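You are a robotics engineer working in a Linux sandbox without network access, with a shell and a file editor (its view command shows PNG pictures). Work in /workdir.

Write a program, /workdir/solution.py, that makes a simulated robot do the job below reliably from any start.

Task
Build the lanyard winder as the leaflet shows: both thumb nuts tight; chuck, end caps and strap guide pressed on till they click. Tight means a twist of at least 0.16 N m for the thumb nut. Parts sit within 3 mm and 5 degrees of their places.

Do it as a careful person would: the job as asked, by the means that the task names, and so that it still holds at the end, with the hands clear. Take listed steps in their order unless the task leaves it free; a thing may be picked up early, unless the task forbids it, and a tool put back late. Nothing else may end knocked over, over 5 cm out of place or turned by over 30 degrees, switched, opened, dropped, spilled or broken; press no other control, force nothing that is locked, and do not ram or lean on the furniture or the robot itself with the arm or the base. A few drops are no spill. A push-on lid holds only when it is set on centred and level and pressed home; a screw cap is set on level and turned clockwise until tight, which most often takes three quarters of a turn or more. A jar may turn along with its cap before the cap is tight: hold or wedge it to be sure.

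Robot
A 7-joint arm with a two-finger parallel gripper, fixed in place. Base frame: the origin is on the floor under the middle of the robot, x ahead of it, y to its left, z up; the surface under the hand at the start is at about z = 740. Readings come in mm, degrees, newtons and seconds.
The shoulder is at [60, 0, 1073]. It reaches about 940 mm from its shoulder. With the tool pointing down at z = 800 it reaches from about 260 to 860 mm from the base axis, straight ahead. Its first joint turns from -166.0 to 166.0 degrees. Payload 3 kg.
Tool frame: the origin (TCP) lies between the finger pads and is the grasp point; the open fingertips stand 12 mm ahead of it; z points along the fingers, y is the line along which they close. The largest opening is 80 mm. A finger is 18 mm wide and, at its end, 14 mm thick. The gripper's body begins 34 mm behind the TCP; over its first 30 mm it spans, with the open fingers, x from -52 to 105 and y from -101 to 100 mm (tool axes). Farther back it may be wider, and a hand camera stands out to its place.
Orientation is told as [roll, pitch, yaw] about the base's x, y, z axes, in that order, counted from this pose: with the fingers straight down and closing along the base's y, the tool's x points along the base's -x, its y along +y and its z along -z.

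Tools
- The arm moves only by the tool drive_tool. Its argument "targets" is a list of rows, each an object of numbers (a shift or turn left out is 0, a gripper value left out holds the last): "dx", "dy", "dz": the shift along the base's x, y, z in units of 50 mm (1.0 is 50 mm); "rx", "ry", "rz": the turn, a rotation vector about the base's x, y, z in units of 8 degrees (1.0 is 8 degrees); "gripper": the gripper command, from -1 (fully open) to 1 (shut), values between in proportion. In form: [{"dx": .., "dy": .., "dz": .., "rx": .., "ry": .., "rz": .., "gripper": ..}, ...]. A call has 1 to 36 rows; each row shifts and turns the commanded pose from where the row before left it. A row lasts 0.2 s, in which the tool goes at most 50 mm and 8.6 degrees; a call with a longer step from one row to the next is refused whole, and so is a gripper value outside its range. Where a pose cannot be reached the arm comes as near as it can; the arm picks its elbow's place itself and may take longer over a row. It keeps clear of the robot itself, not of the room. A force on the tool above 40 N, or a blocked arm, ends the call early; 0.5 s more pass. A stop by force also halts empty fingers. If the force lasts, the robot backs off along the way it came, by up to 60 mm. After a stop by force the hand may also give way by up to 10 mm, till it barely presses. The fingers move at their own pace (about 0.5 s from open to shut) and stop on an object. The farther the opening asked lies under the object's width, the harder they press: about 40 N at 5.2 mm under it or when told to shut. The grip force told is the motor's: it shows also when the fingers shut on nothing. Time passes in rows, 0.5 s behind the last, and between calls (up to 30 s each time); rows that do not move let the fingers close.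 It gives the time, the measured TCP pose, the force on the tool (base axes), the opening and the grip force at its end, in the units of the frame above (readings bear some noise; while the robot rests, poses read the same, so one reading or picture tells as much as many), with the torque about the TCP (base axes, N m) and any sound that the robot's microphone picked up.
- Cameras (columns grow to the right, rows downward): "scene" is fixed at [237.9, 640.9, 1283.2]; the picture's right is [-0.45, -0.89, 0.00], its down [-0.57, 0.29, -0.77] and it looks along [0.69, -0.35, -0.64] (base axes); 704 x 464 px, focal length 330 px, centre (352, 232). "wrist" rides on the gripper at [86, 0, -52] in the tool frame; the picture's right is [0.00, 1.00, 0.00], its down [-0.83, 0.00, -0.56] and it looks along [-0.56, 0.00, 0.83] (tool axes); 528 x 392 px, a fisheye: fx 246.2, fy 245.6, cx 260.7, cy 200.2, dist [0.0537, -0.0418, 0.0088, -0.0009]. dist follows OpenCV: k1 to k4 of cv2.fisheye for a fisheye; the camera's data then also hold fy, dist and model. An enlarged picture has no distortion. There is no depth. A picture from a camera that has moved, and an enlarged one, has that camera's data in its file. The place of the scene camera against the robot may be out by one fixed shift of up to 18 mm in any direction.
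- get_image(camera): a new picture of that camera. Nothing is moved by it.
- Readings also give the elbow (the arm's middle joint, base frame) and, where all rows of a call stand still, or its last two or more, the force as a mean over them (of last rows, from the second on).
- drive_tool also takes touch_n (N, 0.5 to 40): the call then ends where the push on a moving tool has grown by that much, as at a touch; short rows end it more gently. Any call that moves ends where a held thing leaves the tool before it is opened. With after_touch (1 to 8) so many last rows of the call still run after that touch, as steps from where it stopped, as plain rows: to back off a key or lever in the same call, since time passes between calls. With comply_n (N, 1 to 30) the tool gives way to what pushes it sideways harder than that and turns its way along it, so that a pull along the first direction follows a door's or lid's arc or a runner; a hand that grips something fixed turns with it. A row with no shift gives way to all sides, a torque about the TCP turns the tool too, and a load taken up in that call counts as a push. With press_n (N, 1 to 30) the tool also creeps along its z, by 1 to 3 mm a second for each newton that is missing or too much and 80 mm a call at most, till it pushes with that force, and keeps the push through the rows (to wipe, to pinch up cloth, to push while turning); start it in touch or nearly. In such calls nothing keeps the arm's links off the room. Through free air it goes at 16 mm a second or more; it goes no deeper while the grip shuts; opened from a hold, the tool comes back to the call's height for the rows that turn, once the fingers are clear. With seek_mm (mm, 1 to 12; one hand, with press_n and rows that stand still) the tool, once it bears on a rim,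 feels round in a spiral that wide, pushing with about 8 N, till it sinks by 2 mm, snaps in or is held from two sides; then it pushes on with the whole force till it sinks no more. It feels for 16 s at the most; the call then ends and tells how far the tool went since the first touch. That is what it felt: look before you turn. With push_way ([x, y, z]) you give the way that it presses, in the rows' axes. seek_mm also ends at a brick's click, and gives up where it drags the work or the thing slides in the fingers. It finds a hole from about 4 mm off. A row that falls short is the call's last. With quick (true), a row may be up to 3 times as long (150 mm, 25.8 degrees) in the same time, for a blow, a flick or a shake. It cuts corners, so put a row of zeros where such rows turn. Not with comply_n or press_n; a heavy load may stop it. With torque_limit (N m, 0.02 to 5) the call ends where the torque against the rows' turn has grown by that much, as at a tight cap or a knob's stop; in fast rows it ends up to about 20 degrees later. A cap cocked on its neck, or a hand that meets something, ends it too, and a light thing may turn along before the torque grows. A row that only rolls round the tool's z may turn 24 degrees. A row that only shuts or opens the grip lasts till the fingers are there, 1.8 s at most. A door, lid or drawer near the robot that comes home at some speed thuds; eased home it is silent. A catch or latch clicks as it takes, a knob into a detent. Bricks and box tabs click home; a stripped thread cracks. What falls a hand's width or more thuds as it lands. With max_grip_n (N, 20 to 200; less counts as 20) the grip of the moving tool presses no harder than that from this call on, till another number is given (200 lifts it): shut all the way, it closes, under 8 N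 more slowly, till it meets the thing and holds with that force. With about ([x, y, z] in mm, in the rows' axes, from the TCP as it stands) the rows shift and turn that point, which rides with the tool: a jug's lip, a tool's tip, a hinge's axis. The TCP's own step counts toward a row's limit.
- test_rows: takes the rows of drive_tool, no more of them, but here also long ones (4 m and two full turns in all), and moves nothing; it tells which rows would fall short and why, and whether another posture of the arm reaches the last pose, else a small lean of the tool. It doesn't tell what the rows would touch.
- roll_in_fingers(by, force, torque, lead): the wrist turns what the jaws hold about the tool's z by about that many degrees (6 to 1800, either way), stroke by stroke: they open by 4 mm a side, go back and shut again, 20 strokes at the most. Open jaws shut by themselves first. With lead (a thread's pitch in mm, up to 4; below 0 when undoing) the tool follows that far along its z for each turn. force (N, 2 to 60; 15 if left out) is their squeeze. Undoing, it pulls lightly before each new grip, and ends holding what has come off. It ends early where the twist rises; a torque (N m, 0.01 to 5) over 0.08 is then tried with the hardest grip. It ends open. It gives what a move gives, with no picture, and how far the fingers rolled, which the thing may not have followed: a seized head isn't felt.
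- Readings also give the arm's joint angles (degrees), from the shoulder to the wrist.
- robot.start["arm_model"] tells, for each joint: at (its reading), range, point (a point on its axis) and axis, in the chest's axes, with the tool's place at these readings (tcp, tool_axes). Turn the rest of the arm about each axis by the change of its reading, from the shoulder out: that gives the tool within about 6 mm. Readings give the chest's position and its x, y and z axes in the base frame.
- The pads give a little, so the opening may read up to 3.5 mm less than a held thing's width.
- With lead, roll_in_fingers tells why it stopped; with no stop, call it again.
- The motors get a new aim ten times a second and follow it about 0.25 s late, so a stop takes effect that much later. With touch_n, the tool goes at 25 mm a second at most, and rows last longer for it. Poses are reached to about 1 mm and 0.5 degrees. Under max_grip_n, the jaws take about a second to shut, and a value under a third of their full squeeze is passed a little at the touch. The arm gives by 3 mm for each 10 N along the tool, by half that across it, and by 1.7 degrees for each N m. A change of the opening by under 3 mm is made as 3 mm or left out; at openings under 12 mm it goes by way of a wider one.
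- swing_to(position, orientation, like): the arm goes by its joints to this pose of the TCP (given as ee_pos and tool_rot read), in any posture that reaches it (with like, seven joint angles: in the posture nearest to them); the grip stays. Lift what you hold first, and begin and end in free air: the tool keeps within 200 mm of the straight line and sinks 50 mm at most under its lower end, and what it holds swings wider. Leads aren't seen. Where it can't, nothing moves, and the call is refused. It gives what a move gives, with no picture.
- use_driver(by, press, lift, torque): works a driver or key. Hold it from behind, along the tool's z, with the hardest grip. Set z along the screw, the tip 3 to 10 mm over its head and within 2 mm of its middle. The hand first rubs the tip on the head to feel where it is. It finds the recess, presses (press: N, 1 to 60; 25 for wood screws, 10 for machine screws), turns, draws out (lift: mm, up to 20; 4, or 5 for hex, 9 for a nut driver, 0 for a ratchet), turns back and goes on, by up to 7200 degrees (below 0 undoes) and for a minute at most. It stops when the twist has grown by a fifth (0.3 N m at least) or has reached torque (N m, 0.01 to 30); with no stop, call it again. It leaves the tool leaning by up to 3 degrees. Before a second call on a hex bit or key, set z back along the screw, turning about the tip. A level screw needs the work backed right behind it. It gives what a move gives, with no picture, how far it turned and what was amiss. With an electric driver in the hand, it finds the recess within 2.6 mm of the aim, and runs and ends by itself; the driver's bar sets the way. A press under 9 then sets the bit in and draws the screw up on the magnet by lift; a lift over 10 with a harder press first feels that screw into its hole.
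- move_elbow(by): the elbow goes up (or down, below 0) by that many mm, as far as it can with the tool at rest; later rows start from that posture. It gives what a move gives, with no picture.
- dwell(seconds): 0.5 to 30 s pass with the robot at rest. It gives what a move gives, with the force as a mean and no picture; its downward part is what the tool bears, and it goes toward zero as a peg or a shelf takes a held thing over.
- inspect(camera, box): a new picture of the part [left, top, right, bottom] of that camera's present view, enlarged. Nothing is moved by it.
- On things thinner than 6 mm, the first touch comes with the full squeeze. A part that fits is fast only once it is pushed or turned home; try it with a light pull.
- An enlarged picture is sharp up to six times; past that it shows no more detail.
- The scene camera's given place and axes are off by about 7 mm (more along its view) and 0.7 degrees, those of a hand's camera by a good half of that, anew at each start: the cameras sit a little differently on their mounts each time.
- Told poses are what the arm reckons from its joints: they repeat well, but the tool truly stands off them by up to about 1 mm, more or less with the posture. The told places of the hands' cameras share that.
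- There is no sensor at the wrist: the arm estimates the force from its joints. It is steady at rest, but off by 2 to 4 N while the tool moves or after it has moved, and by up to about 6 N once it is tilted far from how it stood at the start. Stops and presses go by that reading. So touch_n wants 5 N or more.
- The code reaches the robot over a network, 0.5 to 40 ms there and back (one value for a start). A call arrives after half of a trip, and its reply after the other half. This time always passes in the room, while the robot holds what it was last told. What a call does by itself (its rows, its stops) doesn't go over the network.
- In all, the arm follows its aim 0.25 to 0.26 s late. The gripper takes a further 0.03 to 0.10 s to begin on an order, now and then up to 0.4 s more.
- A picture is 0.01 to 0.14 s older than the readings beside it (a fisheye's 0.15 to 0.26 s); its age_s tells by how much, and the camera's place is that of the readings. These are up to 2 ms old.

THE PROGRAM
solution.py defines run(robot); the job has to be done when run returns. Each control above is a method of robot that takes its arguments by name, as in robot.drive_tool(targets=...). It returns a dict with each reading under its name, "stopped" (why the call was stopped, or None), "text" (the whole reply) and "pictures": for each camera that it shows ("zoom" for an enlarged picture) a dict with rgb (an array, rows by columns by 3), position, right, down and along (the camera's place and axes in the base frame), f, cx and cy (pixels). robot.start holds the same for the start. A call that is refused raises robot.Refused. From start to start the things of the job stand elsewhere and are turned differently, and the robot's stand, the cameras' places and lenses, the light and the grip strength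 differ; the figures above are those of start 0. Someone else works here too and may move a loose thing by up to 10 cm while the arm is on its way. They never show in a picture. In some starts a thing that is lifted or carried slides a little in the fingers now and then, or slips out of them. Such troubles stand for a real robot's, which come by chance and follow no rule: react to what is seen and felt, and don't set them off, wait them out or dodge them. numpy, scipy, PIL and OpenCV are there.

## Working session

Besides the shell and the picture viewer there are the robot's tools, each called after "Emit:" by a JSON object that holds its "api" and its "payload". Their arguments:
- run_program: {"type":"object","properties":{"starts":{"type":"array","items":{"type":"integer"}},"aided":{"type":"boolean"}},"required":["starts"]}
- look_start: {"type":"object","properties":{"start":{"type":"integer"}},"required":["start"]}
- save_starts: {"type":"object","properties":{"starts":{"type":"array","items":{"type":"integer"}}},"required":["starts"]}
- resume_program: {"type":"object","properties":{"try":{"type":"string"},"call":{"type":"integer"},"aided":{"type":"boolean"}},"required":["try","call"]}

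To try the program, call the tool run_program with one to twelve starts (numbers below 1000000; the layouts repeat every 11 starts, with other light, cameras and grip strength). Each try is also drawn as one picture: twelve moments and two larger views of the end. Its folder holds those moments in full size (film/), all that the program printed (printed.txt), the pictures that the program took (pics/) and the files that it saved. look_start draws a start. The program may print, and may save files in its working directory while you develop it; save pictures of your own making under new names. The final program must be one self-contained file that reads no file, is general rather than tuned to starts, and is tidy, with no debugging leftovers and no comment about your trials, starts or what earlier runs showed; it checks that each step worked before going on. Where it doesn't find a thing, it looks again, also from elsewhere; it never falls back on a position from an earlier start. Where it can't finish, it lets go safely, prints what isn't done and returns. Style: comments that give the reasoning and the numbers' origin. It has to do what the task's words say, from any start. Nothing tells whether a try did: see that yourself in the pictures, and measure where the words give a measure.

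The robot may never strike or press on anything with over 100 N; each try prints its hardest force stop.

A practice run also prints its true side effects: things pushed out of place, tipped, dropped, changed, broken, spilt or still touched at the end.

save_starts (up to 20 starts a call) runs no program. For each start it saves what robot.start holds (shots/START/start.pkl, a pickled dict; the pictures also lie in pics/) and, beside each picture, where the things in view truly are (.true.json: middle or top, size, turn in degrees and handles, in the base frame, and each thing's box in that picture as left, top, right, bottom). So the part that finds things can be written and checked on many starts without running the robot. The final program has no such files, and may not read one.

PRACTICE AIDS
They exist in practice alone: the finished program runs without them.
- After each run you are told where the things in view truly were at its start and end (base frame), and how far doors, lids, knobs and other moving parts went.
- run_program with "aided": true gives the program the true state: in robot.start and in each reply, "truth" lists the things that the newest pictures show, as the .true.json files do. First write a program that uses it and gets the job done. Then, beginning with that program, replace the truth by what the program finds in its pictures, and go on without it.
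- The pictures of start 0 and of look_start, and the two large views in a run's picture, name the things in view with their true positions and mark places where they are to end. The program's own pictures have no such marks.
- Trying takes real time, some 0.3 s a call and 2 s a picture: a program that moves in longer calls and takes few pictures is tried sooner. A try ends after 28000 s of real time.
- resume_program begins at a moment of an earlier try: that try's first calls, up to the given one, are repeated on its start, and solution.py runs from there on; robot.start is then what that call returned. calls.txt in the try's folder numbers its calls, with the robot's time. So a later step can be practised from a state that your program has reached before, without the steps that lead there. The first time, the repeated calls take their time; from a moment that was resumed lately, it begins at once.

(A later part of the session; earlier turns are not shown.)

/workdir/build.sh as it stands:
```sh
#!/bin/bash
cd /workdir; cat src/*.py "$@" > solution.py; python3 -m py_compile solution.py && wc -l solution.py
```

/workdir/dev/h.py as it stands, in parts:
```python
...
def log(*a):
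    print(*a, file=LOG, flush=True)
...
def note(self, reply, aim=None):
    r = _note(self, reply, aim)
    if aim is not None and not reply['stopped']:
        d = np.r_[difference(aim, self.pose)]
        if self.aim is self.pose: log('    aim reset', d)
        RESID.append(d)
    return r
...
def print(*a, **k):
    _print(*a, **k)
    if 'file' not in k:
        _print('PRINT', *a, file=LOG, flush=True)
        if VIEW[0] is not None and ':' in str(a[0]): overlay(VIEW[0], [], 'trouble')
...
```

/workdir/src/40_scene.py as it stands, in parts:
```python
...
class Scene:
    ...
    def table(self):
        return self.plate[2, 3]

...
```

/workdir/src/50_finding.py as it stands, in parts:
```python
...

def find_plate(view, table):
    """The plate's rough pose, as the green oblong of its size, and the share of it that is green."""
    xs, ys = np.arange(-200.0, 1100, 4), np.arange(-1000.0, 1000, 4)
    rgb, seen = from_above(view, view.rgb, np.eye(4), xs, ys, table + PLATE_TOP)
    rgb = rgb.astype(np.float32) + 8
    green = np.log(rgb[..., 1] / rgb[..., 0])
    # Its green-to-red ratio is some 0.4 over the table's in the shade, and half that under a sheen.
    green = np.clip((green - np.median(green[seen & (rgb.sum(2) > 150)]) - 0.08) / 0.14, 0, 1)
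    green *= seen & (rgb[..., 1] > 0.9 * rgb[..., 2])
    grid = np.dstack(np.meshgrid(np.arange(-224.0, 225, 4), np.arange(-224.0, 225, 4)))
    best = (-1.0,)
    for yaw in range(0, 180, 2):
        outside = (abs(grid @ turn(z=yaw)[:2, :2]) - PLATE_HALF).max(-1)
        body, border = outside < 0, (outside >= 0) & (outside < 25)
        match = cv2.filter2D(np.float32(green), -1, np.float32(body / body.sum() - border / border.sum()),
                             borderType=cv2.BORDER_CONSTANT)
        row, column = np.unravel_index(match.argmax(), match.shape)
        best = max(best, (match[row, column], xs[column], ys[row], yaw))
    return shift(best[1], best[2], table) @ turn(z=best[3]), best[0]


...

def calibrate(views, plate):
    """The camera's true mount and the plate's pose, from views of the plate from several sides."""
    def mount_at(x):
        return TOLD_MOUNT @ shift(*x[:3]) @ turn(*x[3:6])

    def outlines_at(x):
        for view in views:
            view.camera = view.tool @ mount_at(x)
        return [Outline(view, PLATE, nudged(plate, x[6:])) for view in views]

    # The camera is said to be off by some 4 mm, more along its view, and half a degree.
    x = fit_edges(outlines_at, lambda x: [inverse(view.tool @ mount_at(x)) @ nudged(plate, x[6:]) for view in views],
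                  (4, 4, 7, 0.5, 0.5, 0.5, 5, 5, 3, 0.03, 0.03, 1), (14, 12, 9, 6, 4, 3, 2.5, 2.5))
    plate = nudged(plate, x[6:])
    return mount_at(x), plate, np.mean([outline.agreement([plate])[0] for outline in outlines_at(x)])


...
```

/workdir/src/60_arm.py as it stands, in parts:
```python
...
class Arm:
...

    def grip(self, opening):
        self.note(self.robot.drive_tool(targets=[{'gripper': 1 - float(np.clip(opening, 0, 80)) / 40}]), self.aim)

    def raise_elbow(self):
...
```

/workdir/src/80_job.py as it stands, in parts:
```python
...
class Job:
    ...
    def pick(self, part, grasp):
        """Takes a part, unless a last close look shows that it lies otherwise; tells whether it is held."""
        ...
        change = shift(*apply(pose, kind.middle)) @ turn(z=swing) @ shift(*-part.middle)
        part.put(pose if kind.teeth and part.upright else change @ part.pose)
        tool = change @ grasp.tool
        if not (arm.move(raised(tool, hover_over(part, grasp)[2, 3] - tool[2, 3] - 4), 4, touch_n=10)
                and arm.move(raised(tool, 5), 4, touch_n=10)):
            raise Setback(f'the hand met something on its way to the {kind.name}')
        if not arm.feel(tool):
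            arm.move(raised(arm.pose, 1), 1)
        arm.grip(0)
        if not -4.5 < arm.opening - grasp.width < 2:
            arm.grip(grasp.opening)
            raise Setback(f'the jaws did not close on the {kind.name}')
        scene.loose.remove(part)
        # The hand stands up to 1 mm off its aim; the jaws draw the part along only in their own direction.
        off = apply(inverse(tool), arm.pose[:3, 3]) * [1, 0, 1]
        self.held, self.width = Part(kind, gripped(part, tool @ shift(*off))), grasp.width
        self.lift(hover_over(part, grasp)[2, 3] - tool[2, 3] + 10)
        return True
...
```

Emit:
{"api": "run_program", "payload": {"starts": [62,44]}}

```text
start 62: the program ran to its end; ended at 1372 s after 766 calls; force stops 2, the hardest at 51 N; side effects: none; picture: runs/022_start62/film.png
truly, at the start (base frame, mm): brass bush middle [470.0, 515.0, 745.0], turned -144.0 degrees; brass bush middle [506.0, 334.0, 745.0], turned -45.0 degrees; brass bush middle [731.0, 357.0, 745.0], turned 111.0 degrees; crank wheel middle [636.0, 556.0, 765.0], turned 143.0 degrees; white gear middle [409.0, 427.0, 752.0], turned -14.0 degrees; blue gear middle [449.0, 656.0, 756.0], turned 51.0 degrees; guide roller middle [729.0, 214.0, 754.0], turned -96.0 degrees; guide roller middle [464.0, 277.0, 754.0], turned -79.0 degrees; guide roller middle [744.0, 46.0, 754.0], turned -162.0 degrees; thumb nut middle [486.0, 118.0, 747.0], turned -176.0 degrees; thumb nut middle [606.0, -144.0, 747.0], turned 125.0 degrees; card chuck middle [688.0, -178.0, 752.0], turned -29.0 degrees; end cap middle [740.0, 157.0, 747.0], turned 136.0 degrees; end cap middle [738.0, 119.0, 747.0], turned -129.0 degrees; end cap middle [624.0, -258.0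, 747.0], turned -46.0 degrees; strap guide middle [676.0, -298.0, 750.0], turned -123.0 degrees
truly, at the end (base frame, mm): crank wheel middle [620.0, 320.0, 790.0], turned -90.0 degrees; white gear middle [619.0, 241.0, 777.0], turned 11.0 degrees; blue gear middle [620.0, 196.0, 781.0], turned -87.0 degrees; guide roller middle [590.0, 133.0, 826.0], turned -45.0 degrees; guide roller middle [590.0, 84.0, 826.0], turned -82.0 degrees; guide roller middle [648.0, 108.0, 826.0], turned -152.0 degrees; thumb nut middle [619.0, 320.0, 797.0], turned -156.0 degrees; thumb nut middle [619.0, 241.0, 797.0], turned 165.0 degrees; card chuck middle [620.0, 196.0, 810.0], turned -90.0 degrees; end cap middle [648.0, 109.0, 848.0], turned 166.0 degrees; end cap middle [590.0, 133.0, 848.0], turned -130.0 degrees; end cap middle [590.0, 85.0, 848.0], turned -6.0 degrees; strap guide middle [648.0, 57.0, 821.0], turned 90.0 degrees; winder base middle [620.0, 210.0, 795.0], turned -90.0 degrees; winder leaflet middle [870.0, 297.0, 873.0], turned -91.0 degrees
white gear on gear post 2: the white gear is no longer where it was seen
strap guide on the square post: the strap guide is not seen in the fingers
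The winder is built: all parts are seen on their seats, the nuts are tight and the push fits have clicked.
real 1483 cpu 118

start 44: the program ran to its end; ended at 1358 s after 739 calls; force stops 1, the hardest at 44 N; side effects: none; picture: runs/022_start44/film.png
truly, at the start (base frame, mm): brass bush middle [638.0, 245.0, 745.0], turned -23.0 degrees; brass bush middle [513.0, -21.0, 745.0], turned -148.0 degrees; brass bush middle [752.0, 237.0, 745.0], turned 12.0 degrees; crank wheel middle [520.0, 311.0, 765.0], turned -171.0 degrees; white gear middle [660.0, 355.0, 752.0], turned 151.0 degrees; blue gear middle [630.0, 488.0, 756.0], turned 36.0 degrees; guide roller middle [503.0, -459.0, 754.0], turned -123.0 degrees; guide roller middle [624.0, -284.0, 754.0], turned 19.0 degrees; guide roller middle [502.0, -270.0, 754.0], turned 95.0 degrees; thumb nut middle [386.0, -165.0, 747.0], turned -88.0 degrees; thumb nut middle [452.0, -63.0, 747.0], turned 31.0 degrees; card chuck middle [711.0, -531.0, 752.0], turned -66.0 degrees; end cap middle [435.0, 69.0, 747.0], turned 94.0 degrees; end cap middle [513.0, -127.0, 747.0], turned -100.0 degrees; end cap middle [460.0, -393.0, 747.0], turned -166.0 degrees; strap guide middle [719.0, -438.0, 750.0], turned 114.0 degrees
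truly, at the end (base frame, mm): crank wheel middle [620.0, 120.0, 790.0], turned -89.0 degrees; white gear middle [620.0, 41.0, 777.0], turned -146.0 degrees; blue gear middle [620.0, -4.0, 781.0], turned -114.0 degrees; guide roller middle [590.0, -116.0, 826.0], turned -43.0 degrees; guide roller middle [590.0, -68.0, 826.0], turned 69.0 degrees; guide roller middle [648.0, -91.0, 826.0], turned 115.0 degrees; thumb nut middle [620.0, 41.0, 797.0], turned -15.0 degrees; thumb nut middle [620.0, 120.0, 797.0], turned 91.0 degrees; card chuck middle [620.0, -4.0, 810.0], turned -90.0 degrees; end cap middle [648.0, -91.0, 848.0], turned 92.0 degrees; end cap middle [590.0, -67.0, 848.0], turned -10.0 degrees; end cap middle [590.0, -115.0, 848.0], turned -104.0 degrees; strap guide middle [648.0, -143.0, 821.0], turned -90.0 degrees; winder base middle [620.0, 10.0, 795.0], turned -90.0 degrees; winder leaflet middle [882.0, 5.0, 873.0], turned -90.0 degrees
chuck on the blue gear: the chuck is no longer where it was seen
chuck on the blue gear: the chuck is not seen in the fingers
The winder is built: all parts are seen on their seats, the nuts are tight and the push fits have clicked.
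real 1467 cpu 122
```

View /workdir/runs/022_start62/film.png

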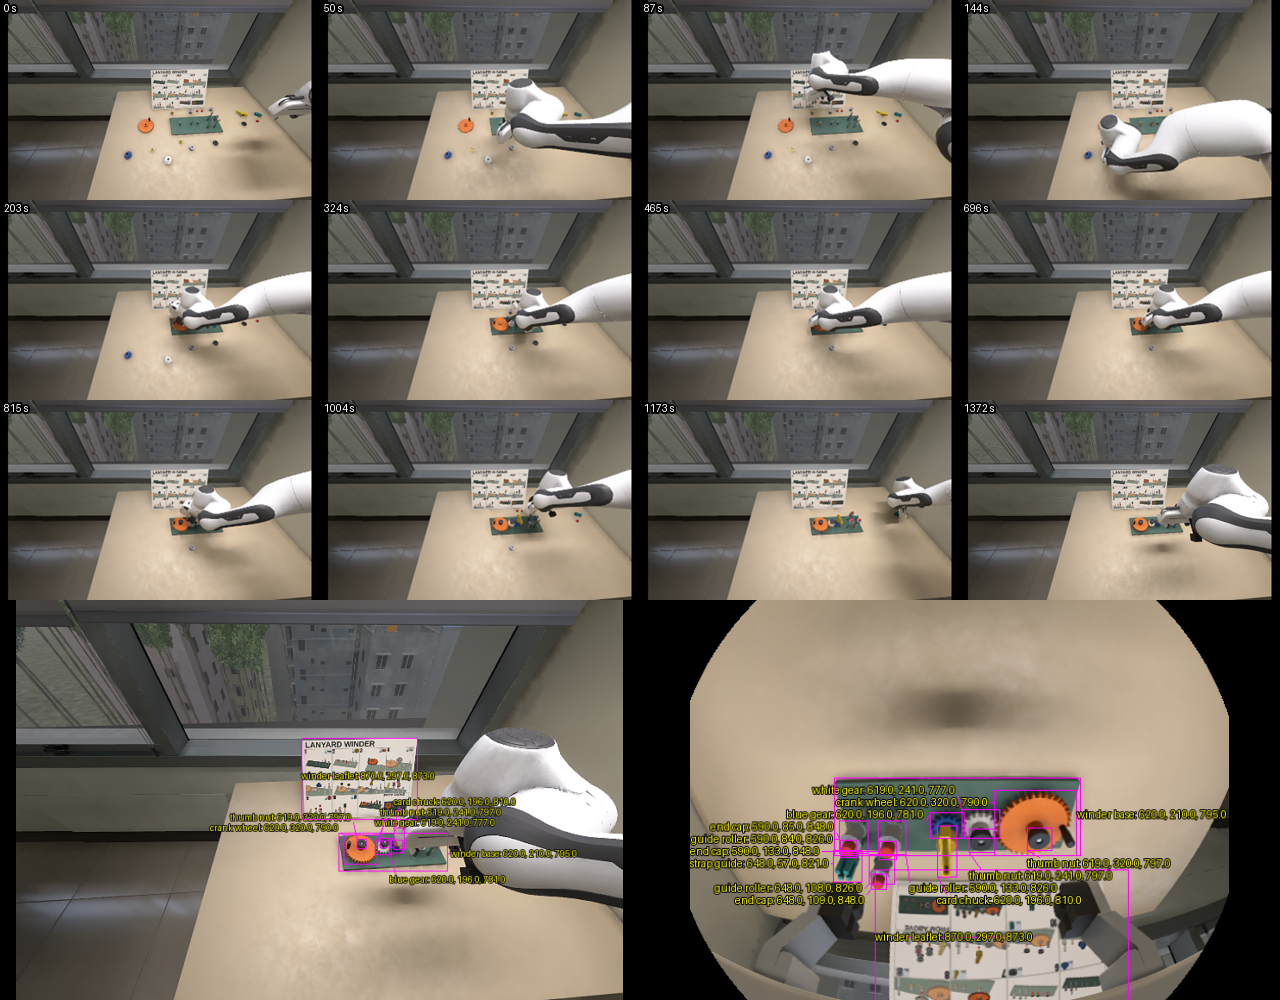

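```bash
cd /workdir && W=250 ./lg 022_start62 '===== strap' | tail -n +28 | cut -c1-250; grep -n "above 40\|force stop\|over 40\|the force on the tool was" runs/022_start*/log.txt | cut -c1-400
```

```text
  #648 d {10} t1202 P596.6 -150.3 833.7 R-0.1 -24.1 27.0 F-0.1 0.3 1.5 T-0.13 -0.11 0.13 w33.8/0  stops so far: 1, the hardest at 40 N
  #649 d {2} t1203 P597.1 -150.8 787.9 R-0.1 -24.1 26.9 F-0.1 0.3 2.0 T0.01 -0.09 0.2 w33.8/0  stops so far: 1, the hardest at 40 N
  #652 d {2 touch_n: 10} t1207 P598.0 -151.0 783.5 R0.0 -24.0 26.9 F-0.4 0.4 1.3 T-0.09 -0.06 0.17 w33.8/0  stops so far: 1, the hardest at 40 N
  #653 d {6 touch_n: 10} t1208 P597.7 -151.4 761.5 R-0.1 -24.0 26.8 F-1.8 0.7 1.3 T-0.06 -0.14 0.12 w33.8/0  stops so far: 1, the hardest at 40 N
  #654 d {5 touch_n: 6.0} t1210 P597.6 -151.0 756.1 R0.0 -24.0 26.9 F-1.1 0.7 2.0 T-0.15 -0.12 0.11 w33.8/0  stops so far: 1, the hardest at 40 N
  #655 d {1} t1211 P597.6 -151.0 756.3 R-0.1 -24.1 26.9 F-1.2 0.5 2.9 T-0.12 -0.12 0.1 w20.1/38  stops so far: 1, the hardest at 40 N
  #656 d {7} t1213 P597.5 -150.9 796.9 R-0.1 -24.0 26.9 F-0.1 0.8 0.2 T-0.07 -0.08 0.0 w20.1/38  stops so far: 1, the hardest at 40 N
picked True [ 600.04 -149.5   748.9 ]
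  #657 d {1} t1214 P596.9 -150.6 834.7 R-0.1 -24.0 26.9 F-0.2 0.2 1.3 T0.02 -0.21 0.0 w20.1/38  stops so far: 1, the hardest at 40 N
  #658 d {12} t1216 P606.3 -148.5 834.2 R-0.7 56.1 11.1 F0.3 3.3 1.4 T-0.18 -0.28 0.68 w20.1/39  stops so far: 1, the hardest at 40 N
  #659 move_elbow {by: 200} t1218 P606.3 -148.6 834.3 R0.1 56.0 11.8 F0.6 3.1 1.0 T-0.09 -0.14 0.61 w20.1/38  out of reach, approached as far as the arm can: row 1 | stops so far: 1, the hardest at 40 N
  #660 d {1} t1218 P606.3 -148.5 795.2 R0.1 56.0 11.8 F0.8 3.2 1.6 T-0.15 -0.27 0.62 w20.1/38  stops so far: 1, the hardest at 40 N
see_held 0.586331642699203 shift [ 0.02 -0.37  0.01] turn [-0.06  0.14  0.1 ]
  #663 d {5 touch_n: 10} t1221 P604.8 -148.2 770.7 R0.1 56.0 12.4 F0.6 2.6 1.4 T-0.15 -0.31 0.65 w20.1/38  stops so far: 1, the hardest at 40 N
  #664 d {7 touch_n: 5} t1223 P605.7 -148.4 765.5 R0.0 56.1 12.3 F0.1 2.7 3.6 T-0.09 -0.39 0.6 w20.1/38  stops so far: 1, the hardest at 40 N
  #665 d {1} t1224 P605.3 -148.1 764.4 R0.0 56.1 12.3 F0.6 2.5 1.5 T-0.04 -0.42 0.57 w33.8/0  stops so far: 1, the hardest at 40 N
  #666 d {7} t1226 P605.1 -148.4 808.9 R0.0 56.0 12.3 F0.7 2.0 2.5 T0.04 -0.4 0.19 w33.8/0  stops so far: 1, the hardest at 40 N
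  #667 d {1} t1227 P604.4 -148.5 833.8 R0.0 56.0 12.3 F0.7 2.6 1.6 T0.02 -0.35 0.3 w33.8/0  stops so far: 1, the hardest at 40 N
  #668 d {10} t1230 P559.9 -139.3 953.1 R0.0 9.9 -15.7 F1.6 2.6 -0.6 T-0.15 0.0 0.24 w33.8/0  stops so far: 1, the hardest at 40 N
take_in [('strap guide', [603.0, -149.0, 760.0], 0, (1.08))]
pick strap guide [ 602.54 -148.71  759.89] lean 10 cost 11 
  #671 d {1} t1233 P559.9 -139.5 953.4 R0.0 9.9 -15.6 F2.0 2.6 0.2 T-0.17 0.03 0.23 w33.8/0  stops so far: 1, the hardest at 40 N
  #672 d {4} t1234 P602.5 -149.0 834.1 R0.2 9.8 11.2 F0.9 2.6 0.8 T-0.23 -0.09 0.32 w33.8/0  stops so far: 1, the hardest at 40 N
  #673 d {1} t1235 P602.8 -149.0 808.2 R0.2 9.8 11.1 F1.2 1.9 1.3 T-0.12 0.04 0.26 w33.8/0  stops so far: 1, the hardest at 40 N
  #676 d {2 touch_n: 10} t1239 P602.9 -148.8 803.7 R-0.1 10.2 12.2 F0.8 1.6 0.8 T-0.14 -0.04 0.26 w33.8/0  stops so far: 1, the hardest at 40 N
  #677 d {8 touch_n: 10} t1241 P602.9 -148.2 773.1 R-0.1 10.2 12.2 F0.5 2.0 0.2 T-0.14 -0.09 0.37 w33.8/0  stops so far: 1, the hardest at 40 N
  #678 d {5 touch_n: 6.0} t1242 P603.0 -148.4 768.4 R-0.1 10.2 12.2 F0.4 2.2 0.4 T-0.21 -0.03 0.28 w33.8/0  stops so far: 1, the hardest at 40 N
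  #679 d {1} t1243 P602.6 -148.2 768.7 R-0.1 10.3 12.2 F-0.4 2.1 0.5 T-0.1 -0.11 0.19 w20.1/38 STOP stops so far: 2, the hardest at 51 N | stopped in row 1: the force on the tool passed its limit at 51 N (the readings are from after the stop); the co
  #680 d {7} t1245 P602.6 -148.8 818.2 R-0.2 10.1 12.2 F1.3 1.8 0.2 T-0.2 0.03 0.08 w20.1/0  stops so far: 2, the hardest at 51 N
picked True [ 602.77 -148.71  759.51]
  #681 d {1} t1246 P602.4 -148.9 833.8 R-0.2 10.2 12.2 F0.6 1.9 1.1 T-0.06 -0.13 0.05 w20.1/0  stops so far: 2, the hardest at 51 N
  #682 d {15} t1249 P648.5 56.8 853.0 R-0.3 9.8 -90.4 F-0.4 2.3 1.0 T-0.27 -0.18 0.08 w20.1/0  stops so far: 2, the hardest at 51 N
see_held 0.6006052562111521 shift [-17.03  -0.49   8.44] turn [  0.2  -20.5    0.14]
  #685 d {4} t1252 P647.6 57.3 866.9 R0.7 30.2 -89.6 F0.0 1.8 1.9 T-0.11 -0.1 0.04 w20.1/0  stops so far: 2, the hardest at 51 N
see_held 0.2151140477608141 shift [ 2.16 -0.1   4.46] turn [ -0.02 -15.28  -0.09]
PRINT strap guide on the square post: the strap guide is not seen in the fingers
  #689 d {25} t1260 P538.1 179.5 1067.1 R-0.2 10.2 20.6 F0.7 2.4 0.3 T-0.16 -0.2 0.19 w20.1/0  stops so far: 2, the hardest at 51 N
winder_in 0.71 [0.15 0.01 0.05]
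  #692 d {11} t1264 P396.6 464.7 834.2 R0.0 45.9 65.5 F0.8 3.3 0.7 T-0.44 -0.44 0.25 w20.1/0  stops so far: 2, the hardest at 51 N
  #693 d {1} t1265 P395.3 465.7 813.4 R0.1 45.9 65.5 F-0.2 3.8 0.8 T-0.23 -0.44 0.35 w20.1/0  stops so far: 2, the hardest at 51 N
see_held 0.05871627033393745 shift [-0.   -0.05 -0.01] turn [-0.01  0.03  0.01]
  #696 d {5 touch_n: 10} t1268 P395.1 465.6 788.9 R0.1 45.8 65.5 F0.2 3.3 1.2 T-0.15 -0.43 0.41 w20.1/0  stops so far: 2, the hardest at 51 N
  #697 d {7 touch_n: 5} t1270 P395.3 465.6 781.5 R0.4 45.4 65.7 F0.3 3.6 1.4 T-0.29 -0.4 0.46 w20.1/0  stops so far: 2, the hardest at 51 N
  #698 d {1} t1271 P395.3 465.6 781.6 R0.4 45.4 65.7 F0.3 3.6 1.3 T-0.3 -0.4 0.46 w33.8/0  stops so far: 2, the hardest at 51 N
  #699 d {5} t1273 P395.4 465.4 808.7 R0.4 45.4 65.7 F1.2 4.0 1.3 T-0.33 -0.42 0.13 w33.8/0  stops so far: 2, the hardest at 51 N
  #700 d {1} t1274 P394.8 464.7 833.0 R0.4 45.4 65.7 F-0.3 4.5 0.9 T-0.39 -0.47 0.38 w33.8/0  stops so far: 2, the hardest at 51 N
  #701 d {13} t1277 P571.2 48.5 1028.1 R0.2 10.2 5.8 F-0.3 2.8 0.4 T-0.31 0.04 0.17 w33.8/0  stops so far: 2, the hardest at 51 N
take_in [('strap guide', [641.0, -17.0, 749.0], 90, (1.24))]
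===== strap guide on the square post real 1376 cpu 109
  #704 d {3} t1280 P641.4 56.4 935.9 R-0.1 10.1 5.7 F0.5 3.3 1.6 T-0.34 -0.2 0.35 w33.8/0  stops so far: 2, the hardest at 51 N
winder_in 0.70 [-0.18 -0.34  0.32]
see_mounted uvz [152.33  27.75  60.1 ] tilt 0.0 yaw -10.6 above -0.23 agree 0.06
  #707 d {6} t1283 P643.4 53.0 935.3 R0.1 9.8 45.7 F0.0 2.7 -0.5 T-0.27 -0.16 0.26 w33.8/0  stops so far: 2, the hardest at 51 N
winder_in 0.75 [-0.12  0.2   0.16]
see_mounted uvz [152.59  28.29  69.  ] tilt 0.0 yaw -2.0 above 8.84 agree 0.05
  #710 d {12} t1288 P642.0 60.4 935.3 R0.1 10.1 -34.7 F0.2 3.1 0.0 T-0.23 0.0 0.13 w33.8/0  stops so far: 2, the hardest at 51 N
winder_in 0.66 [-0.34 -0.33 -0.34]
see_mounted uvz [152.29  27.98  63.51] tilt 0.0 yaw 0.3 above 3.85 agree 0.04
  #713 d {5} t1290 P599.6 -16.4 943.0 R0.0 9.8 -1.4 F1.9 2.7 0.5 T-0.21 0.1 0.2 w33.8/0  stops so far: 2, the hardest at 51 N
take_in [('strap guide', [641.0, -17.0, 749.0], 90, (1.13))]
pick strap guide [641.11 -16.93 748.88] lean 21 cost 16 drop
  #716 d {1} t1294 P599.8 -16.2 942.8 R-0.1 9.9 -1.6 F1.5 2.6 0.3 T-0.21 0.05 0.28 w33.8/0  stops so far: 2, the hardest at 51 N
  #717 d {11} t1296 P638.8 -19.7 833.9 R-0.2 -20.9 51.8 F0.1 0.2 0.0 T0.1 -0.16 0.17 w33.8/0  stops so far: 2, the hardest at 51 N
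  #718 d {2} t1297 P639.4 -19.2 787.1 R-0.1 -20.9 51.9 F0.2 0.3 1.2 T0.08 0.01 0.26 w33.8/0  stops so far: 2, the hardest at 51 N
  #721 d {2 touch_n: 10} t1302 P640.1 -18.9 782.9 R0.2 -21.3 52.3 F0.5 -0.4 0.4 T0.1 0.01 0.27 w33.8/0  stops so far: 2, the hardest at 51 N
  #722 d {6 touch_n: 10} t1303 P640.3 -19.1 761.4 R0.2 -21.3 52.3 F0.4 0.6 1.2 T-0.08 0.08 0.19 w33.8/0  stops so far: 2, the hardest at 51 N
  #723 d {5 touch_n: 6.0} t1305 P640.1 -19.1 756.1 R-0.1 -20.8 52.3 F0.0 0.8 1.2 T-0.05 0.03 0.25 w33.8/0  stops so far: 2, the hardest at 51 N
  #724 d {1} t1306 P640.1 -19.0 756.1 R0.0 -20.8 52.3 F0.1 0.7 1.3 T-0.04 0.03 0.25 w20.1/38  stops so far: 2, the hardest at 51 N
  #725 d {7} t1308 P640.1 -18.9 797.0 R0.0 -20.8 52.3 F0.0 0.6 0.5 T-0.04 -0.01 -0.05 w20.1/38  stops so far: 2, the hardest at 51 N
picked True [642.03 -16.4  748.7 ]
  #726 d {1} t1309 P639.4 -18.7 833.1 R0.0 -20.8 52.3 F0.7 0.9 1.5 T-0.04 0.09 0.11 w20.1/38  stops so far: 2, the hardest at 51 N
  #727 d {14} t1312 P605.0 -147.7 834.1 R-0.1 59.1 22.0 F0.4 2.4 1.4 T-0.01 -0.2 0.42 w20.1/38  stops so far: 2, the hardest at 51 N
  #728 move_elbow {by: 200} t1313 P605.2 -147.8 834.0 R0.1 59.0 22.1 F0.4 2.0 1.3 T-0.04 -0.25 0.35 w20.1/38  out of reach, approached as far as the arm can: row 1 | stops so far: 2, the hardest at 51 N
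  #729 d {1} t1314 P605.6 -147.7 795.8 R0.1 59.0 22.2 F0.3 3.0 2.9 T-0.23 -0.48 0.45 w20.1/38  stops so far: 2, the hardest at 51 N
see_held 0.6459246306642901 shift [-0.13 -0.39 -0.26] turn [ 0.04  0.04 -0.02]
  #732 d {5 touch_n: 10} t1317 P604.3 -147.5 771.6 R0.1 59.0 22.2 F0.4 4.5 1.8 T-0.22 -0.36 0.69 w20.1/38  stops so far: 2, the hardest at 51 N
  #733 d {7 touch_n: 5} t1319 P604.5 -147.4 765.9 R0.1 59.0 22.2 F0.2 4.5 2.6 T-0.2 -0.29 0.7 w20.1/38 STOP stops so far: 2, the hardest at 51 N | stopped in row 7: the force on the tool changed by as much as was asked; the commanded pose now lies on
  #734 d {1} t1320 P604.5 -147.4 765.9 R0.1 59.0 22.2 F0.5 4.3 2.1 T-0.2 -0.3 0.72 w33.8/0  stops so far: 2, the hardest at 51 N
  #735 d {7} t1322 P604.4 -146.5 809.0 R0.1 59.0 22.2 F0.7 4.3 1.8 T-0.24 -0.49 0.33 w33.8/0  stops so far: 2, the hardest at 51 N
  #736 d {1} t1323 P603.9 -146.7 833.3 R0.2 59.0 22.2 F0.7 4.3 1.6 T-0.07 -0.38 0.5 w33.8/0  stops so far: 2, the hardest at 51 N
  #737 d {12} t1326 P559.9 -139.5 954.1 R0.1 9.9 -15.9 F0.9 2.9 0.7 T-0.2 -0.1 0.21 w33.8/0  stops so far: 2, the hardest at 51 N
take_in [('strap guide', [602.0, -148.0, 760.0], 0, (1.06))]
pick strap guide [ 601.89 -147.78  759.89] lean 10 cost 11 
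  #740 d {1} t1329 P560.1 -139.3 954.2 R0.0 10.0 -15.8 F1.1 2.9 1.0 T-0.19 -0.08 0.21 w33.8/0  stops so far: 2, the hardest at 51 N
  #741 d {6} t1331 P602.3 -148.1 834.0 R0.2 10.2 21.0 F1.2 1.9 -0.6 T-0.23 0.09 0.2 w33.8/0  stops so far: 2, the hardest at 51 N
  #742 d {1} t1331 P602.4 -147.9 808.2 R0.1 10.1 20.8 F1.0 2.0 0.3 T-0.01 0.0 0.12 w33.8/0  stops so far: 2, the hardest at 51 N
  #745 d {2 touch_n: 10} t1335 P603.2 -147.8 803.8 R0.0 9.8 21.7 F0.5 1.6 0.2 T-0.13 -0.15 0.3 w33.8/0  stops so far: 2, the hardest at 51 N
  #746 d {8 touch_n: 10} t1337 P602.6 -147.7 773.2 R0.0 9.8 21.7 F0.6 3.3 1.6 T-0.31 -0.15 0.25 w33.8/0  stops so far: 2, the hardest at 51 N
  #747 d {5 touch_n: 6.0} t1339 P602.4 -148.0 768.3 R0.0 9.8 21.7 F0.7 3.6 1.7 T-0.34 -0.15 0.28 w33.8/0  stops so far: 2, the hardest at 51 N
  #748 d {1} t1340 P602.4 -148.0 768.3 R0.0 9.8 21.7 F0.7 3.6 1.8 T-0.33 -0.14 0.28 w20.1/38  stops so far: 2, the hardest at 51 N
  #749 d {7} t1342 P602.4 -148.0 817.3 R0.0 9.8 21.7 F0.6 2.2 1.5 T-0.1 -0.11 0.06 w20.1/38  stops so far: 2, the hardest at 51 N
picked True [ 602.58 -148.31  759.47]
  #750 d {1} t1342 P601.8 -148.0 833.4 R0.0 9.8 21.7 F-0.4 1.9 1.4 T-0.12 -0.24 0.1 w20.1/38  stops so far: 2, the hardest at 51 N
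  #751 d {17} t1346 P646.8 57.3 852.8 R0.2 9.9 -89.8 F0.0 0.3 0.4 T0.01 -0.16 0.17 w20.1/38  stops so far: 2, the hardest at 51 N
see_held 0.7557060528867798 shift [-0.18 -0.37 -0.01] turn [ 0.13 -0.04  0.16]
winder_in 0.65 [-1.17 -0.27 -0.13]
  #754 d {4 touch_n: 8} t1349 P646.5 58.7 846.8 R0.1 9.9 -89.7 F0.2 1.1 0.6 T-0.02 -0.05 0.27 w20.1/38  stops so far: 2, the hardest at 51 N
  #755 d {3 touch_n: 8} t1350 P647.4 58.8 841.5 R0.1 9.9 -89.7 F0.1 1.0 0.6 T-0.01 -0.09 0.29 w20.1/38  stops so far: 2, the hardest at 51 N
lined up strap guide on the square post uvz [151.73  27.73  59.87] tilt 0.0 yaw 0.2 home z 828.7
  #756 d {13 touch_n: 7} t1354 P647.4 58.0 829.5 R0.1 10.1 -89.7 F-0.7 -1.1 2.0 T-0.19 -0.06 0.32 w20.1/38 STOP stops so far: 2, the hardest at 51 N | stopped in row 13: the force on the tool changed by as much as was asked; the commanded pose now li
  #757 d {10 touch_n: 14} t1356 P647.4 58.0 829.5 R0.1 10.2 -89.7 F-0.5 1.4 2.3 T-0.14 -0.07 0.26 w20.1/38 STOP stops so far: 2, the hardest at 51 N | stopped in row 7: the force on the tool changed by as much as was asked; the commanded pose now lie
  #758 d {13 touch_n: 22} t1358 P647.4 58.0 829.4 R0.1 10.2 -89.7 F-1.1 0.0 3.9 T-0.13 -0.07 0.23 w20.1/38 STOP stops so far: 2, the hardest at 51 N | stopped in row 10: the force on the tool changed by as much as was asked; the commanded pose now li
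  #759 d {16 touch_n: 29} t1361 P647.4 57.8 828.4 R0.1 10.1 -89.7 F-2.0 -0.7 5.6 T-0.15 -0.09 0.28 w20.1/38 STOP heard: snap | stops so far: 2, the hardest at 51 N | stopped in row 13: the force on the tool changed by as much as was asked; the comman
  #760 d {1} t1363 P647.4 57.7 828.4 R0.1 10.2 -89.7 F-0.2 1.7 1.7 T-0.05 -0.09 0.28 w28.1/0  stops so far: 2, the hardest at 51 N
  #761 d {7} t1365 P647.6 58.8 868.2 R0.2 10.2 -89.7 F-0.5 1.5 1.0 T-0.09 -0.19 0.12 w28.1/0  stops so far: 2, the hardest at 51 N
  #762 d {1} t1366 P647.6 58.8 868.3 R0.2 10.2 -89.7 F-0.4 1.6 1.0 T-0.1 -0.18 0.13 w50.2/0  stops so far: 2, the hardest at 51 N
winder_in 0.62 [-1.3  -0.38 -0.15]
see_mounted uvz [151.77  27.72  59.89] tilt 0.0 yaw 0.5 above 0.04 agree 0.77
PRINT The winder is built: all parts are seen on their seats, the nuts are tight and the push fits have clicked.
  #765 d {13} t1371 P478.8 211.0 998.8 R-0.2 0.0 0.0 F1.0 1.4 0.4 T0.06 -0.15 0.01 w50.2/0  stops so far: 2, the hardest at 51 N
  #766 d {1} t1372 P479.5 211.0 998.4 R-0.2 0.1 -0.1 F1.3 1.8 0.5 T-0.03 -0.08 0.08 w80.2/0  stops so far: 2, the hardest at 51 N
PRINT real 1483 cpu 118
```

```bash
cd /workdir && for r in 022_start62 022_start44; do grep -B7 -A3 "passed its limit" runs/$r/log.txt | grep -v inspect | sed 's/stops so far: [0-9], the hardest at [0-9]* N//; s/@j.*//' | cut -c1-330; echo; done; W=220 ./lg 022_start44 '===== chuck' '===== roller' | grep -v '^  #'
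```

```text
  #441 d {13} t912 P524.3 -119.7 833.7 R-0.2 0.2 75.0 F0.6 2.0 1.1 T-0.3 -0.01 0.33 w26.2/0   
  #442 d {1} t913 P524.5 -119.9 807.3 R-0.3 0.2 74.8 F-0.1 2.4 1.2 T-0.31 -0.15 0.39 w26.2/0   
  #443 dwell {seconds: 0.5} t914 P524.2 -119.8 807.4 R-0.3 0.2 74.8 F-0.1 2.4 1.2 T-0.32 -0.15 0.38 w26.2/0   
  #445 d {2 touch_n: 10} t918 P524.8 -119.7 802.4 R-0.3 0.1 74.8 F0.0 2.5 1.3 T-0.29 -0.16 0.3 w26.2/0   
  #446 d {7 touch_n: 10} t920 P525.2 -120.0 778.0 R-0.1 -0.4 74.8 F-0.3 1.8 2.0 T-0.14 -0.08 0.27 w26.2/0   
  #447 d {5 touch_n: 6.0} t922 P525.1 -120.2 773.0 R-0.1 -0.3 74.8 F0.1 1.9 2.0 T-0.17 -0.09 0.39 w26.2/0   
  #448 d {1} t922 P525.4 -120.1 773.3 R-0.2 0.2 74.8 F-0.4 2.2 1.2 T-0.15 -0.19 0.32 w12.2/38 STOP  | stopped in row 1: the force on the tool passed its limit at 40 N (the readings are from after the stop); the commanded pose is now the measured one 
  #449 d {7} t924 P525.3 -120.3 817.1 R-0.2 0.2 74.8 F-1.1 2.2 0.3 T-0.3 -0.23 0.18 w12.2/38   
picked True [ 525.06 -119.87  759.55]
== state held8 call 449
--
  #672 d {4} t1234 P602.5 -149.0 834.1 R0.2 9.8 11.2 F0.9 2.6 0.8 T-0.23 -0.09 0.32 w33.8/0   
  #673 d {1} t1235 P602.8 -149.0 808.2 R0.2 9.8 11.1 F1.2 1.9 1.3 T-0.12 0.04 0.26 w33.8/0   
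  #674 dwell {seconds: 0.5} t1236 P602.5 -149.1 808.3 R0.2 9.8 11.0 F1.0 1.8 0.9 T-0.1 0.01 0.27 w33.8/0   
  #676 d {2 touch_n: 10} t1239 P602.9 -148.8 803.7 R-0.1 10.2 12.2 F0.8 1.6 0.8 T-0.14 -0.04 0.26 w33.8/0   
  #677 d {8 touch_n: 10} t1241 P602.9 -148.2 773.1 R-0.1 10.2 12.2 F0.5 2.0 0.2 T-0.14 -0.09 0.37 w33.8/0   
  #678 d {5 touch_n: 6.0} t1242 P603.0 -148.4 768.4 R-0.1 10.2 12.2 F0.4 2.2 0.4 T-0.21 -0.03 0.28 w33.8/0   
  #679 d {1} t1243 P602.6 -148.2 768.7 R-0.1 10.3 12.2 F-0.4 2.1 0.5 T-0.1 -0.11 0.19 w20.1/38 STOP  | stopped in row 1: the force on the tool passed its limit at 51 N (the readings are from after the stop); the commanded pose is now the measured one 
  #680 d {7} t1245 P602.6 -148.8 818.2 R-0.2 10.1 12.2 F1.3 1.8 0.2 T-0.2 0.03 0.08 w20.1/0   
picked True [ 602.77 -148.71  759.51]
== state held15 call 680

  #456 d {8} t940 P481.5 303.1 834.5 R-0.2 0.0 87.6 F0.4 0.9 -0.1 T-0.02 0.03 -0.01 w26.2/0   
  #457 d {1} t941 P481.1 302.2 807.0 R-0.2 0.0 87.4 F1.9 0.7 0.0 T-0.03 0.09 0.05 w26.2/0   
  #458 dwell {seconds: 0.5} t942 P480.8 302.3 807.2 R-0.2 0.0 87.4 F2.4 1.0 0.0 T0.0 0.13 0.07 w26.2/0   
  #460 d {2 touch_n: 10} t947 P481.5 303.3 802.8 R-0.2 0.0 87.4 F0.7 0.7 -0.6 T0.08 0.13 -0.02 w26.2/0   
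  #461 d {7 touch_n: 10} t949 P481.9 303.6 779.0 R-0.1 0.1 88.0 F1.3 0.8 1.6 T0.11 0.01 -0.02 w26.2/0   
  #462 d {5 touch_n: 6.0} t950 P482.0 303.7 773.9 R-0.1 0.1 88.0 F1.3 1.0 0.5 T-0.04 0.16 -0.01 w26.2/0   
  #463 d {1} t951 P481.7 304.0 774.0 R0.0 -0.2 87.9 F1.1 -0.4 0.0 T0.1 0.04 -0.16 w13.6/6 STOP  | stopped in row 1: the force on the tool passed its limit at 44 N (the readings are from after the stop); the commanded pose is now the measured one 
  #464 d {7} t953 P482.4 303.5 817.4 R0.0 -0.2 87.9 F1.5 1.4 0.5 T0.05 -0.05 -0.24 w12.2/0   
picked True [481.53 302.91 760.3 ]
== state held8 call 464

===== chuck on the blue gear real 946 cpu 56
take_in [('chuck', [711.0, -530.0, 752.0], 108, (1.31)), ('strap guide', [721.0, -437.0, 750.0], 90, (1.24))]
pick chuck [ 711.46 -530.36  751.96] lean 25 cost 31 drop
picked True [ 711.13 -531.07  751.81]
see_held 0.8658298269005346 shift [-0.02 -0.43 -0.11] turn [-0.11 -0.17 -0.01]
take_in [('chuck', [570.0, 371.0, 752.0], 108, (1.06))]
pick chuck [570.14 370.67 751.95] lean 30 cost 32 drop
picked True [569.85 371.62 751.95]
see_held 0.8692417677274091 shift [-0.27 -0.26 -0.08] turn [ 0.14  0.26 -0.07]
take_in [('chuck', [490.0, 371.0, 761.0], 0, (1.28))]
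pick chuck [489.7  370.75 760.61] lean 0 cost 19 
PRINT chuck on the blue gear: the chuck is no longer where it was seen
take_in [('chuck', [481.0, 303.0, 761.0], 0, (1.25))]
===== chuck on the blue gear real 1036 cpu 79
take_in [('chuck', [481.0, 302.0, 761.0], 0, (1.25))]
pick chuck [480.73 302.27 760.6 ] lean 0 cost 20 
picked True [481.53 302.91 760.3 ]
see_held 0.11206385647410413 shift [ 4.1   0.26 11.6 ] turn [0.04 6.86 0.04]
PRINT chuck on the blue gear: the chuck is not seen in the fingers
winder_in 0.74 [-0.61  0.26 -0.04]
see_held 0.1004918382839563 shift [-0.04  0.06  0.01] turn [-0.   -0.05  0.02]
take_in [('end cap', [514.0, -127.0, 747.0], 0, (1.36))]
===== chuck on the blue gear real 1067 cpu 87
winder_in 0.72 [ 0.12 -0.08 -0.51]
see_mounted uvz [13.96 -0.08 49.33] tilt 0.0 yaw -2.8 above 0.84 agree 0.13
winder_in 0.75 [ 0.12  0.09 -0.05]
see_mounted uvz [14.09  0.02 49.54] tilt 0.0 yaw -40.2 above 0.59 agree 0.18
winder_in 0.69 [-0.08 -0.33 -0.33]
see_mounted uvz [13.61 -0.15 50.26] tilt 0.0 yaw -40.6 above 1.59 agree 0.07
take_in [('chuck', [481.0, 303.0, 761.0], 0, (1.22))]
pick chuck [481.43 302.59 760.63] lean 0 cost 20 
picked True [481.6  303.03 760.32]
see_held 0.8694771373189859 shift [-0.29 -0.3   0.01] turn [-0.1  -0.19 -0.11]
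winder_in 0.72 [ 0.08  0.06 -0.19]
lined up chuck on the blue gear uvz [13.98  0.06 48.81] tilt 0.0 yaw 0.0 home z 822.9
winder_in 0.73 [ 0.22 -0.12 -0.18]
see_mounted uvz [14.1  -0.07 48.31] tilt 0.0 yaw -0.2 above -0.52 agree 0.90
===== roller on roller post 1 real 1124 cpu 96
```

```bash
cd /workdir && cat > dev/sm.py <<'E'
"""sm.py RUN : one line per step with the marginal numbers"""
import sys,re,glob
for d in sorted(glob.glob('/workdir/runs/%s*'%sys.argv[1])):
    print('##',d); out=''
    for l in open(d+'/log.txt'):
        l=l.rstrip()
        if l.startswith('====='): print(out); out=re.sub(r' on .*? real',' r',l[6:]).replace('cpu ','c')+':'
        elif l.startswith('pick '): out+=' pick(%s)'%re.sub(r'.*lean (\d+) cost (\d+) ?(drop)?',r'l\1 c\2\3',l).replace('drop','D')
        elif l.startswith('picked False'): out+=' REPLAN'
        elif l.startswith('see_held'):
            v=[float(x) for x in re.findall(r'-?\d+\.\d*',l)]; m=max(abs(x) for x in v[1:]); out+=' h%.2f'%v[0]+('(%.0f)'%m if m>2 else '')
        elif l.startswith('winder_in'): out+=' w'+l.split()[1]
        elif l.startswith('see_mounted'): out+=' seat[%s %s y%s]'%(re.search(r'above (\S+)',l)[1],l.split()[-1],re.search(r'yaw (\S+)',l)[1])
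        elif l.startswith('take_in []'): out+=' EMPTY'
        elif l.startswith('PRINT'): out+='\n   !! '+l[6:140]
        elif l.startswith(('calibrate','find_plate','survey')): out+=' '+re.sub(r'\s+',' ',l)[:90]
        elif l.startswith('  #'):
            if 'seek_mm' in l: out+=' SEEK'
            if 'heard' in l: out+=' %s@%s'%(re.search(r'heard: (\w+)',l)[1],(re.search(r'touch_n: (\d+)',l) or [0,'-'])[1])
            if 'passed its limit' in l: out+=' FORCE%s#%s'%(re.search(r'limit at (\d+)',l)[1],l.split()[0][1:])
            if 'blocked' in l: out+=' BLOCKED'
            if 'left the tool' in l: out+=' LEFT'
            if 'rose to' in l: out+=' tw%s'%re.search(r'rolled: (\d+)',l)[1]
        elif 'REFUSED' in l: out+=' REFUSED'
    print(out)
E
python dev/sm.py 022
```

```text
## /workdir/runs/022_start44
 find_plate 0.91 [620. 12.] calibrate 6 views 0.82 [-0.36 -3.54 0.03 -0.21 -0.03 -0.03] survey [620.24 10.16 739.63] [array([613.16, -0.83, 0.17]), array([-614.34, 0.32, 0.58])] 
brass bush r 30 c10: pick(l5 c12) h0.90 w0.91 w0.82 seat[-0.57 0.91 y0.0]
brass bush r 65 c12: pick(l5 c16) h0.94 w0.84 w0.88 seat[-0.65 0.93 y-0.0]
brass bush r 95 c15: pick(l0 c12) h0.80 w0.79 w0.82 seat[-0.19 0.82 y0.0]
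crank wheel r 123 c17: pick(l5 c10) h0.58 w0.88 w0.88 seat[0.27 0.56 y0.5]
white gear r 154 c19: pick(l0 c7) h0.49 w0.77 w0.78 seat[-0.18 0.64 y11.4]
blue gear r 203 c32: pick(l0 c7) h0.60 w0.66 w0.72 seat[-0.21 0.64 y1.4]
thumb nut r 251 c46: pick(l10 c10) h0.83 w0.65 w0.64 seat[7.46 0.90 y0.0] tw2 tw2 w0.65 seat[0.17 0.80 y0.1]
thumb nut r 613 c50: pick(l10 c11) h0.87 w0.65 w0.67 seat[7.51 0.90 y-0.0] tw42 tw17 w0.68 seat[0.11 0.76 y0.1]
chuck r 946 c56: pick(l25 c31D) h0.87 pick(l30 c32D) h0.87 pick(l0 c19)
   !! chuck on the blue gear: the chuck is no longer where it was seen
chuck r 1036 c79: pick(l0 c20) FORCE44#463 h0.11(12)
   !! chuck on the blue gear: the chuck is not seen in the fingers w0.74 h0.10
chuck r 1067 c87: w0.72 seat[0.84 0.13 y-2.8] w0.75 seat[0.59 0.18 y-40.2] w0.69 seat[1.59 0.07 y-40.6] pick(l0 c20) h0.87 w0.72 snap@22 w0.73 seat[-0.52 0.90 y-0.2]
roller r 1124 c96: pick(l0 c7) h0.69 w0.71 w0.73 seat[-0.28 0.71 y0.1]
roller r 1166 c101: pick(l0 c8) h0.73 w0.79 w0.71 seat[0.19 0.72 y0.1]
roller r 1204 c104: pick(l0 c7) h0.71 w0.71 w0.75 seat[-0.57 0.70 y0.1]
end cap r 1243 c108: pick(l10 c22) h0.71 w0.71 SEEK snap@22 w0.73 seat[-0.04 0.89 y0.0]
end cap r 1302 c110: pick(l10 c9) h0.76 w0.75 snap@22 w0.71 seat[-0.13 0.87 y0.1]
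end cap r 1345 c112: pick(l0 c8) h0.67 w0.70 snap@22 w0.71 seat[-0.06 0.83 y0.1]
strap guide r 1383 c114: pick(l21 c12D) h0.68 pick(l10 c10) h0.78 w0.66 snap@22 w0.64 seat[-0.23 0.77 y-0.6]
   !! The winder is built: all parts are seen on their seats, the nuts are tight and the push fits have clicked.
   !! real 1467 cpu 122
## /workdir/runs/022_start62
 find_plate 0.91 [620. 212.] calibrate 6 views 0.79 [-1.32 -0.97 8.75 0.4 -0.02 0.4 ] survey [619.23 209.99 738.93] [array([603. , 1.15, 0.82]), array([-614.51, 0.78, 1.33])] 1
brass bush r 32 c11: pick(l0 c11) h0.88 w0.90 w0.87 seat[-0.16 0.90 y0.0]
brass bush r 69 c15: pick(l0 c9) h0.91 w0.86 w0.82 seat[-0.80 0.93 y-0.0]
brass bush r 100 c17: pick(l0 c13) h0.70 w0.72 w0.83 seat[-0.44 0.79 y0.0]
crank wheel r 133 c20: pick(l5 c11) h0.55 w0.73 w0.77 seat[0.05 0.58 y0.5]
white gear r 168 c22: pick(l5 c9)
   !! white gear on gear post 2: the white gear is no longer where it was seen
white gear r 191 c33: pick(l5 c9) h0.51 w0.75 SEEK w0.74 seat[0.42 0.65 y10.1]
blue gear r 236 c44: pick(l0 c7) h0.55 w0.59 w0.69 seat[0.14 0.64 y2.0]
thumb nut r 283 c57: pick(l5 c8) h0.86 w0.71 w0.67 seat[7.45 0.87 y0.0] tw1 tw2 w0.68 seat[0.06 0.76 y-0.0]
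thumb nut r 635 c61: pick(l0 c7) h0.84 w0.64 w0.63 seat[7.31 0.86 y0.0] tw64 tw16 w0.67 seat[0.10 0.70 y0.2]
chuck r 975 c67: pick(l27 c20D) h0.87 pick(l0 c22) FORCE40#448 h0.83 w0.66 snap@22 w0.69 seat[-0.34 0.86 y-0.2]
roller r 1058 c79: pick(l10 c16) h0.58 w0.71 w0.70 seat[-0.06 0.69 y0.1]
roller r 1093 c82: pick(l0 c4) h0.72 w0.68 w0.69 seat[-0.54 0.77 y0.1]
roller r 1123 c85: pick(l0 c10) h0.72 w0.71 w0.71 seat[-0.52 0.65 y0.1]
end cap r 1162 c89: pick(l5 c25) h0.72 w0.63 snap@14 w0.64 seat[-0.40 0.88 y0.2]
end cap r 1198 c91: pick(l0 c11) h0.64 w0.70 snap@22 w0.71 seat[-0.13 0.82 y0.1]
end cap r 1238 c93: pick(l0 c6) h0.64 w0.65 snap@22 w0.70 seat[-0.27 0.86 y0.1]
strap guide r 1280 c96: pick(l30 c11D) h0.72 pick(l24 c18D) h0.59 pick(l10 c11) FORCE51#679 h0.60(20) h0.22(15)
   !! strap guide on the square post: the strap guide is not seen in the fingers w0.71 h0.06
strap guide r 1376 c109: w0.70 seat[-0.23 0.06 y-10.6] w0.75 seat[8.84 0.05 y-2.0] w0.66 seat[3.85 0.04 y0.3] pick(l21 c16D) h0.65 pick(l10 c11) h0.76 w0.65 snap@29 w0.62 seat[0.04 0.77 y0.5]
   !! The winder is built: all parts are seen on their seats, the nuts are tight and the push fits have clicked.
   !! real 1483 cpu 118
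```

```bash
cd /workdir && python - <<'E'
p='src/60_arm.py'; s=open(p).read()
s=s.replace('''    def grip(self, opening):
        self.note(self.robot.drive_tool(targets=[{'gripper': 1 - float(np.clip(opening, 0, 80)) / 40}]), self.aim)
''','''    def grip(self, opening, force=200):
        """Sets the jaws. A stop by force halts them, so the order is then given again."""
        for _ in range(3):
            row = {'gripper': 1 - float(np.clip(opening, 0, 80)) / 40}
            if not self.note(self.robot.drive_tool(targets=[row], max_grip_n=force), self.aim)['stopped']:
                break

    def close(self):
        """Shuts the jaws on a part, softly at first: as they square it, they wedge it against the table."""
        self.grip(0, 20)
        self.grip(0)
''')
open(p,'w').write(s)
p='src/80_job.py'; s=open(p).read()
s=s.replace('''        arm.grip(0)
        if not -4.5 < arm.opening - grasp.width < 2:''','''        arm.close()
        if not -4.5 < arm.opening - grasp.width < 2 or arm.reply['gripper_force'] < 15:''')
open(p,'w').write(s)
E
./build.sh dev/h.py
```

```text
1955 solution.py
```

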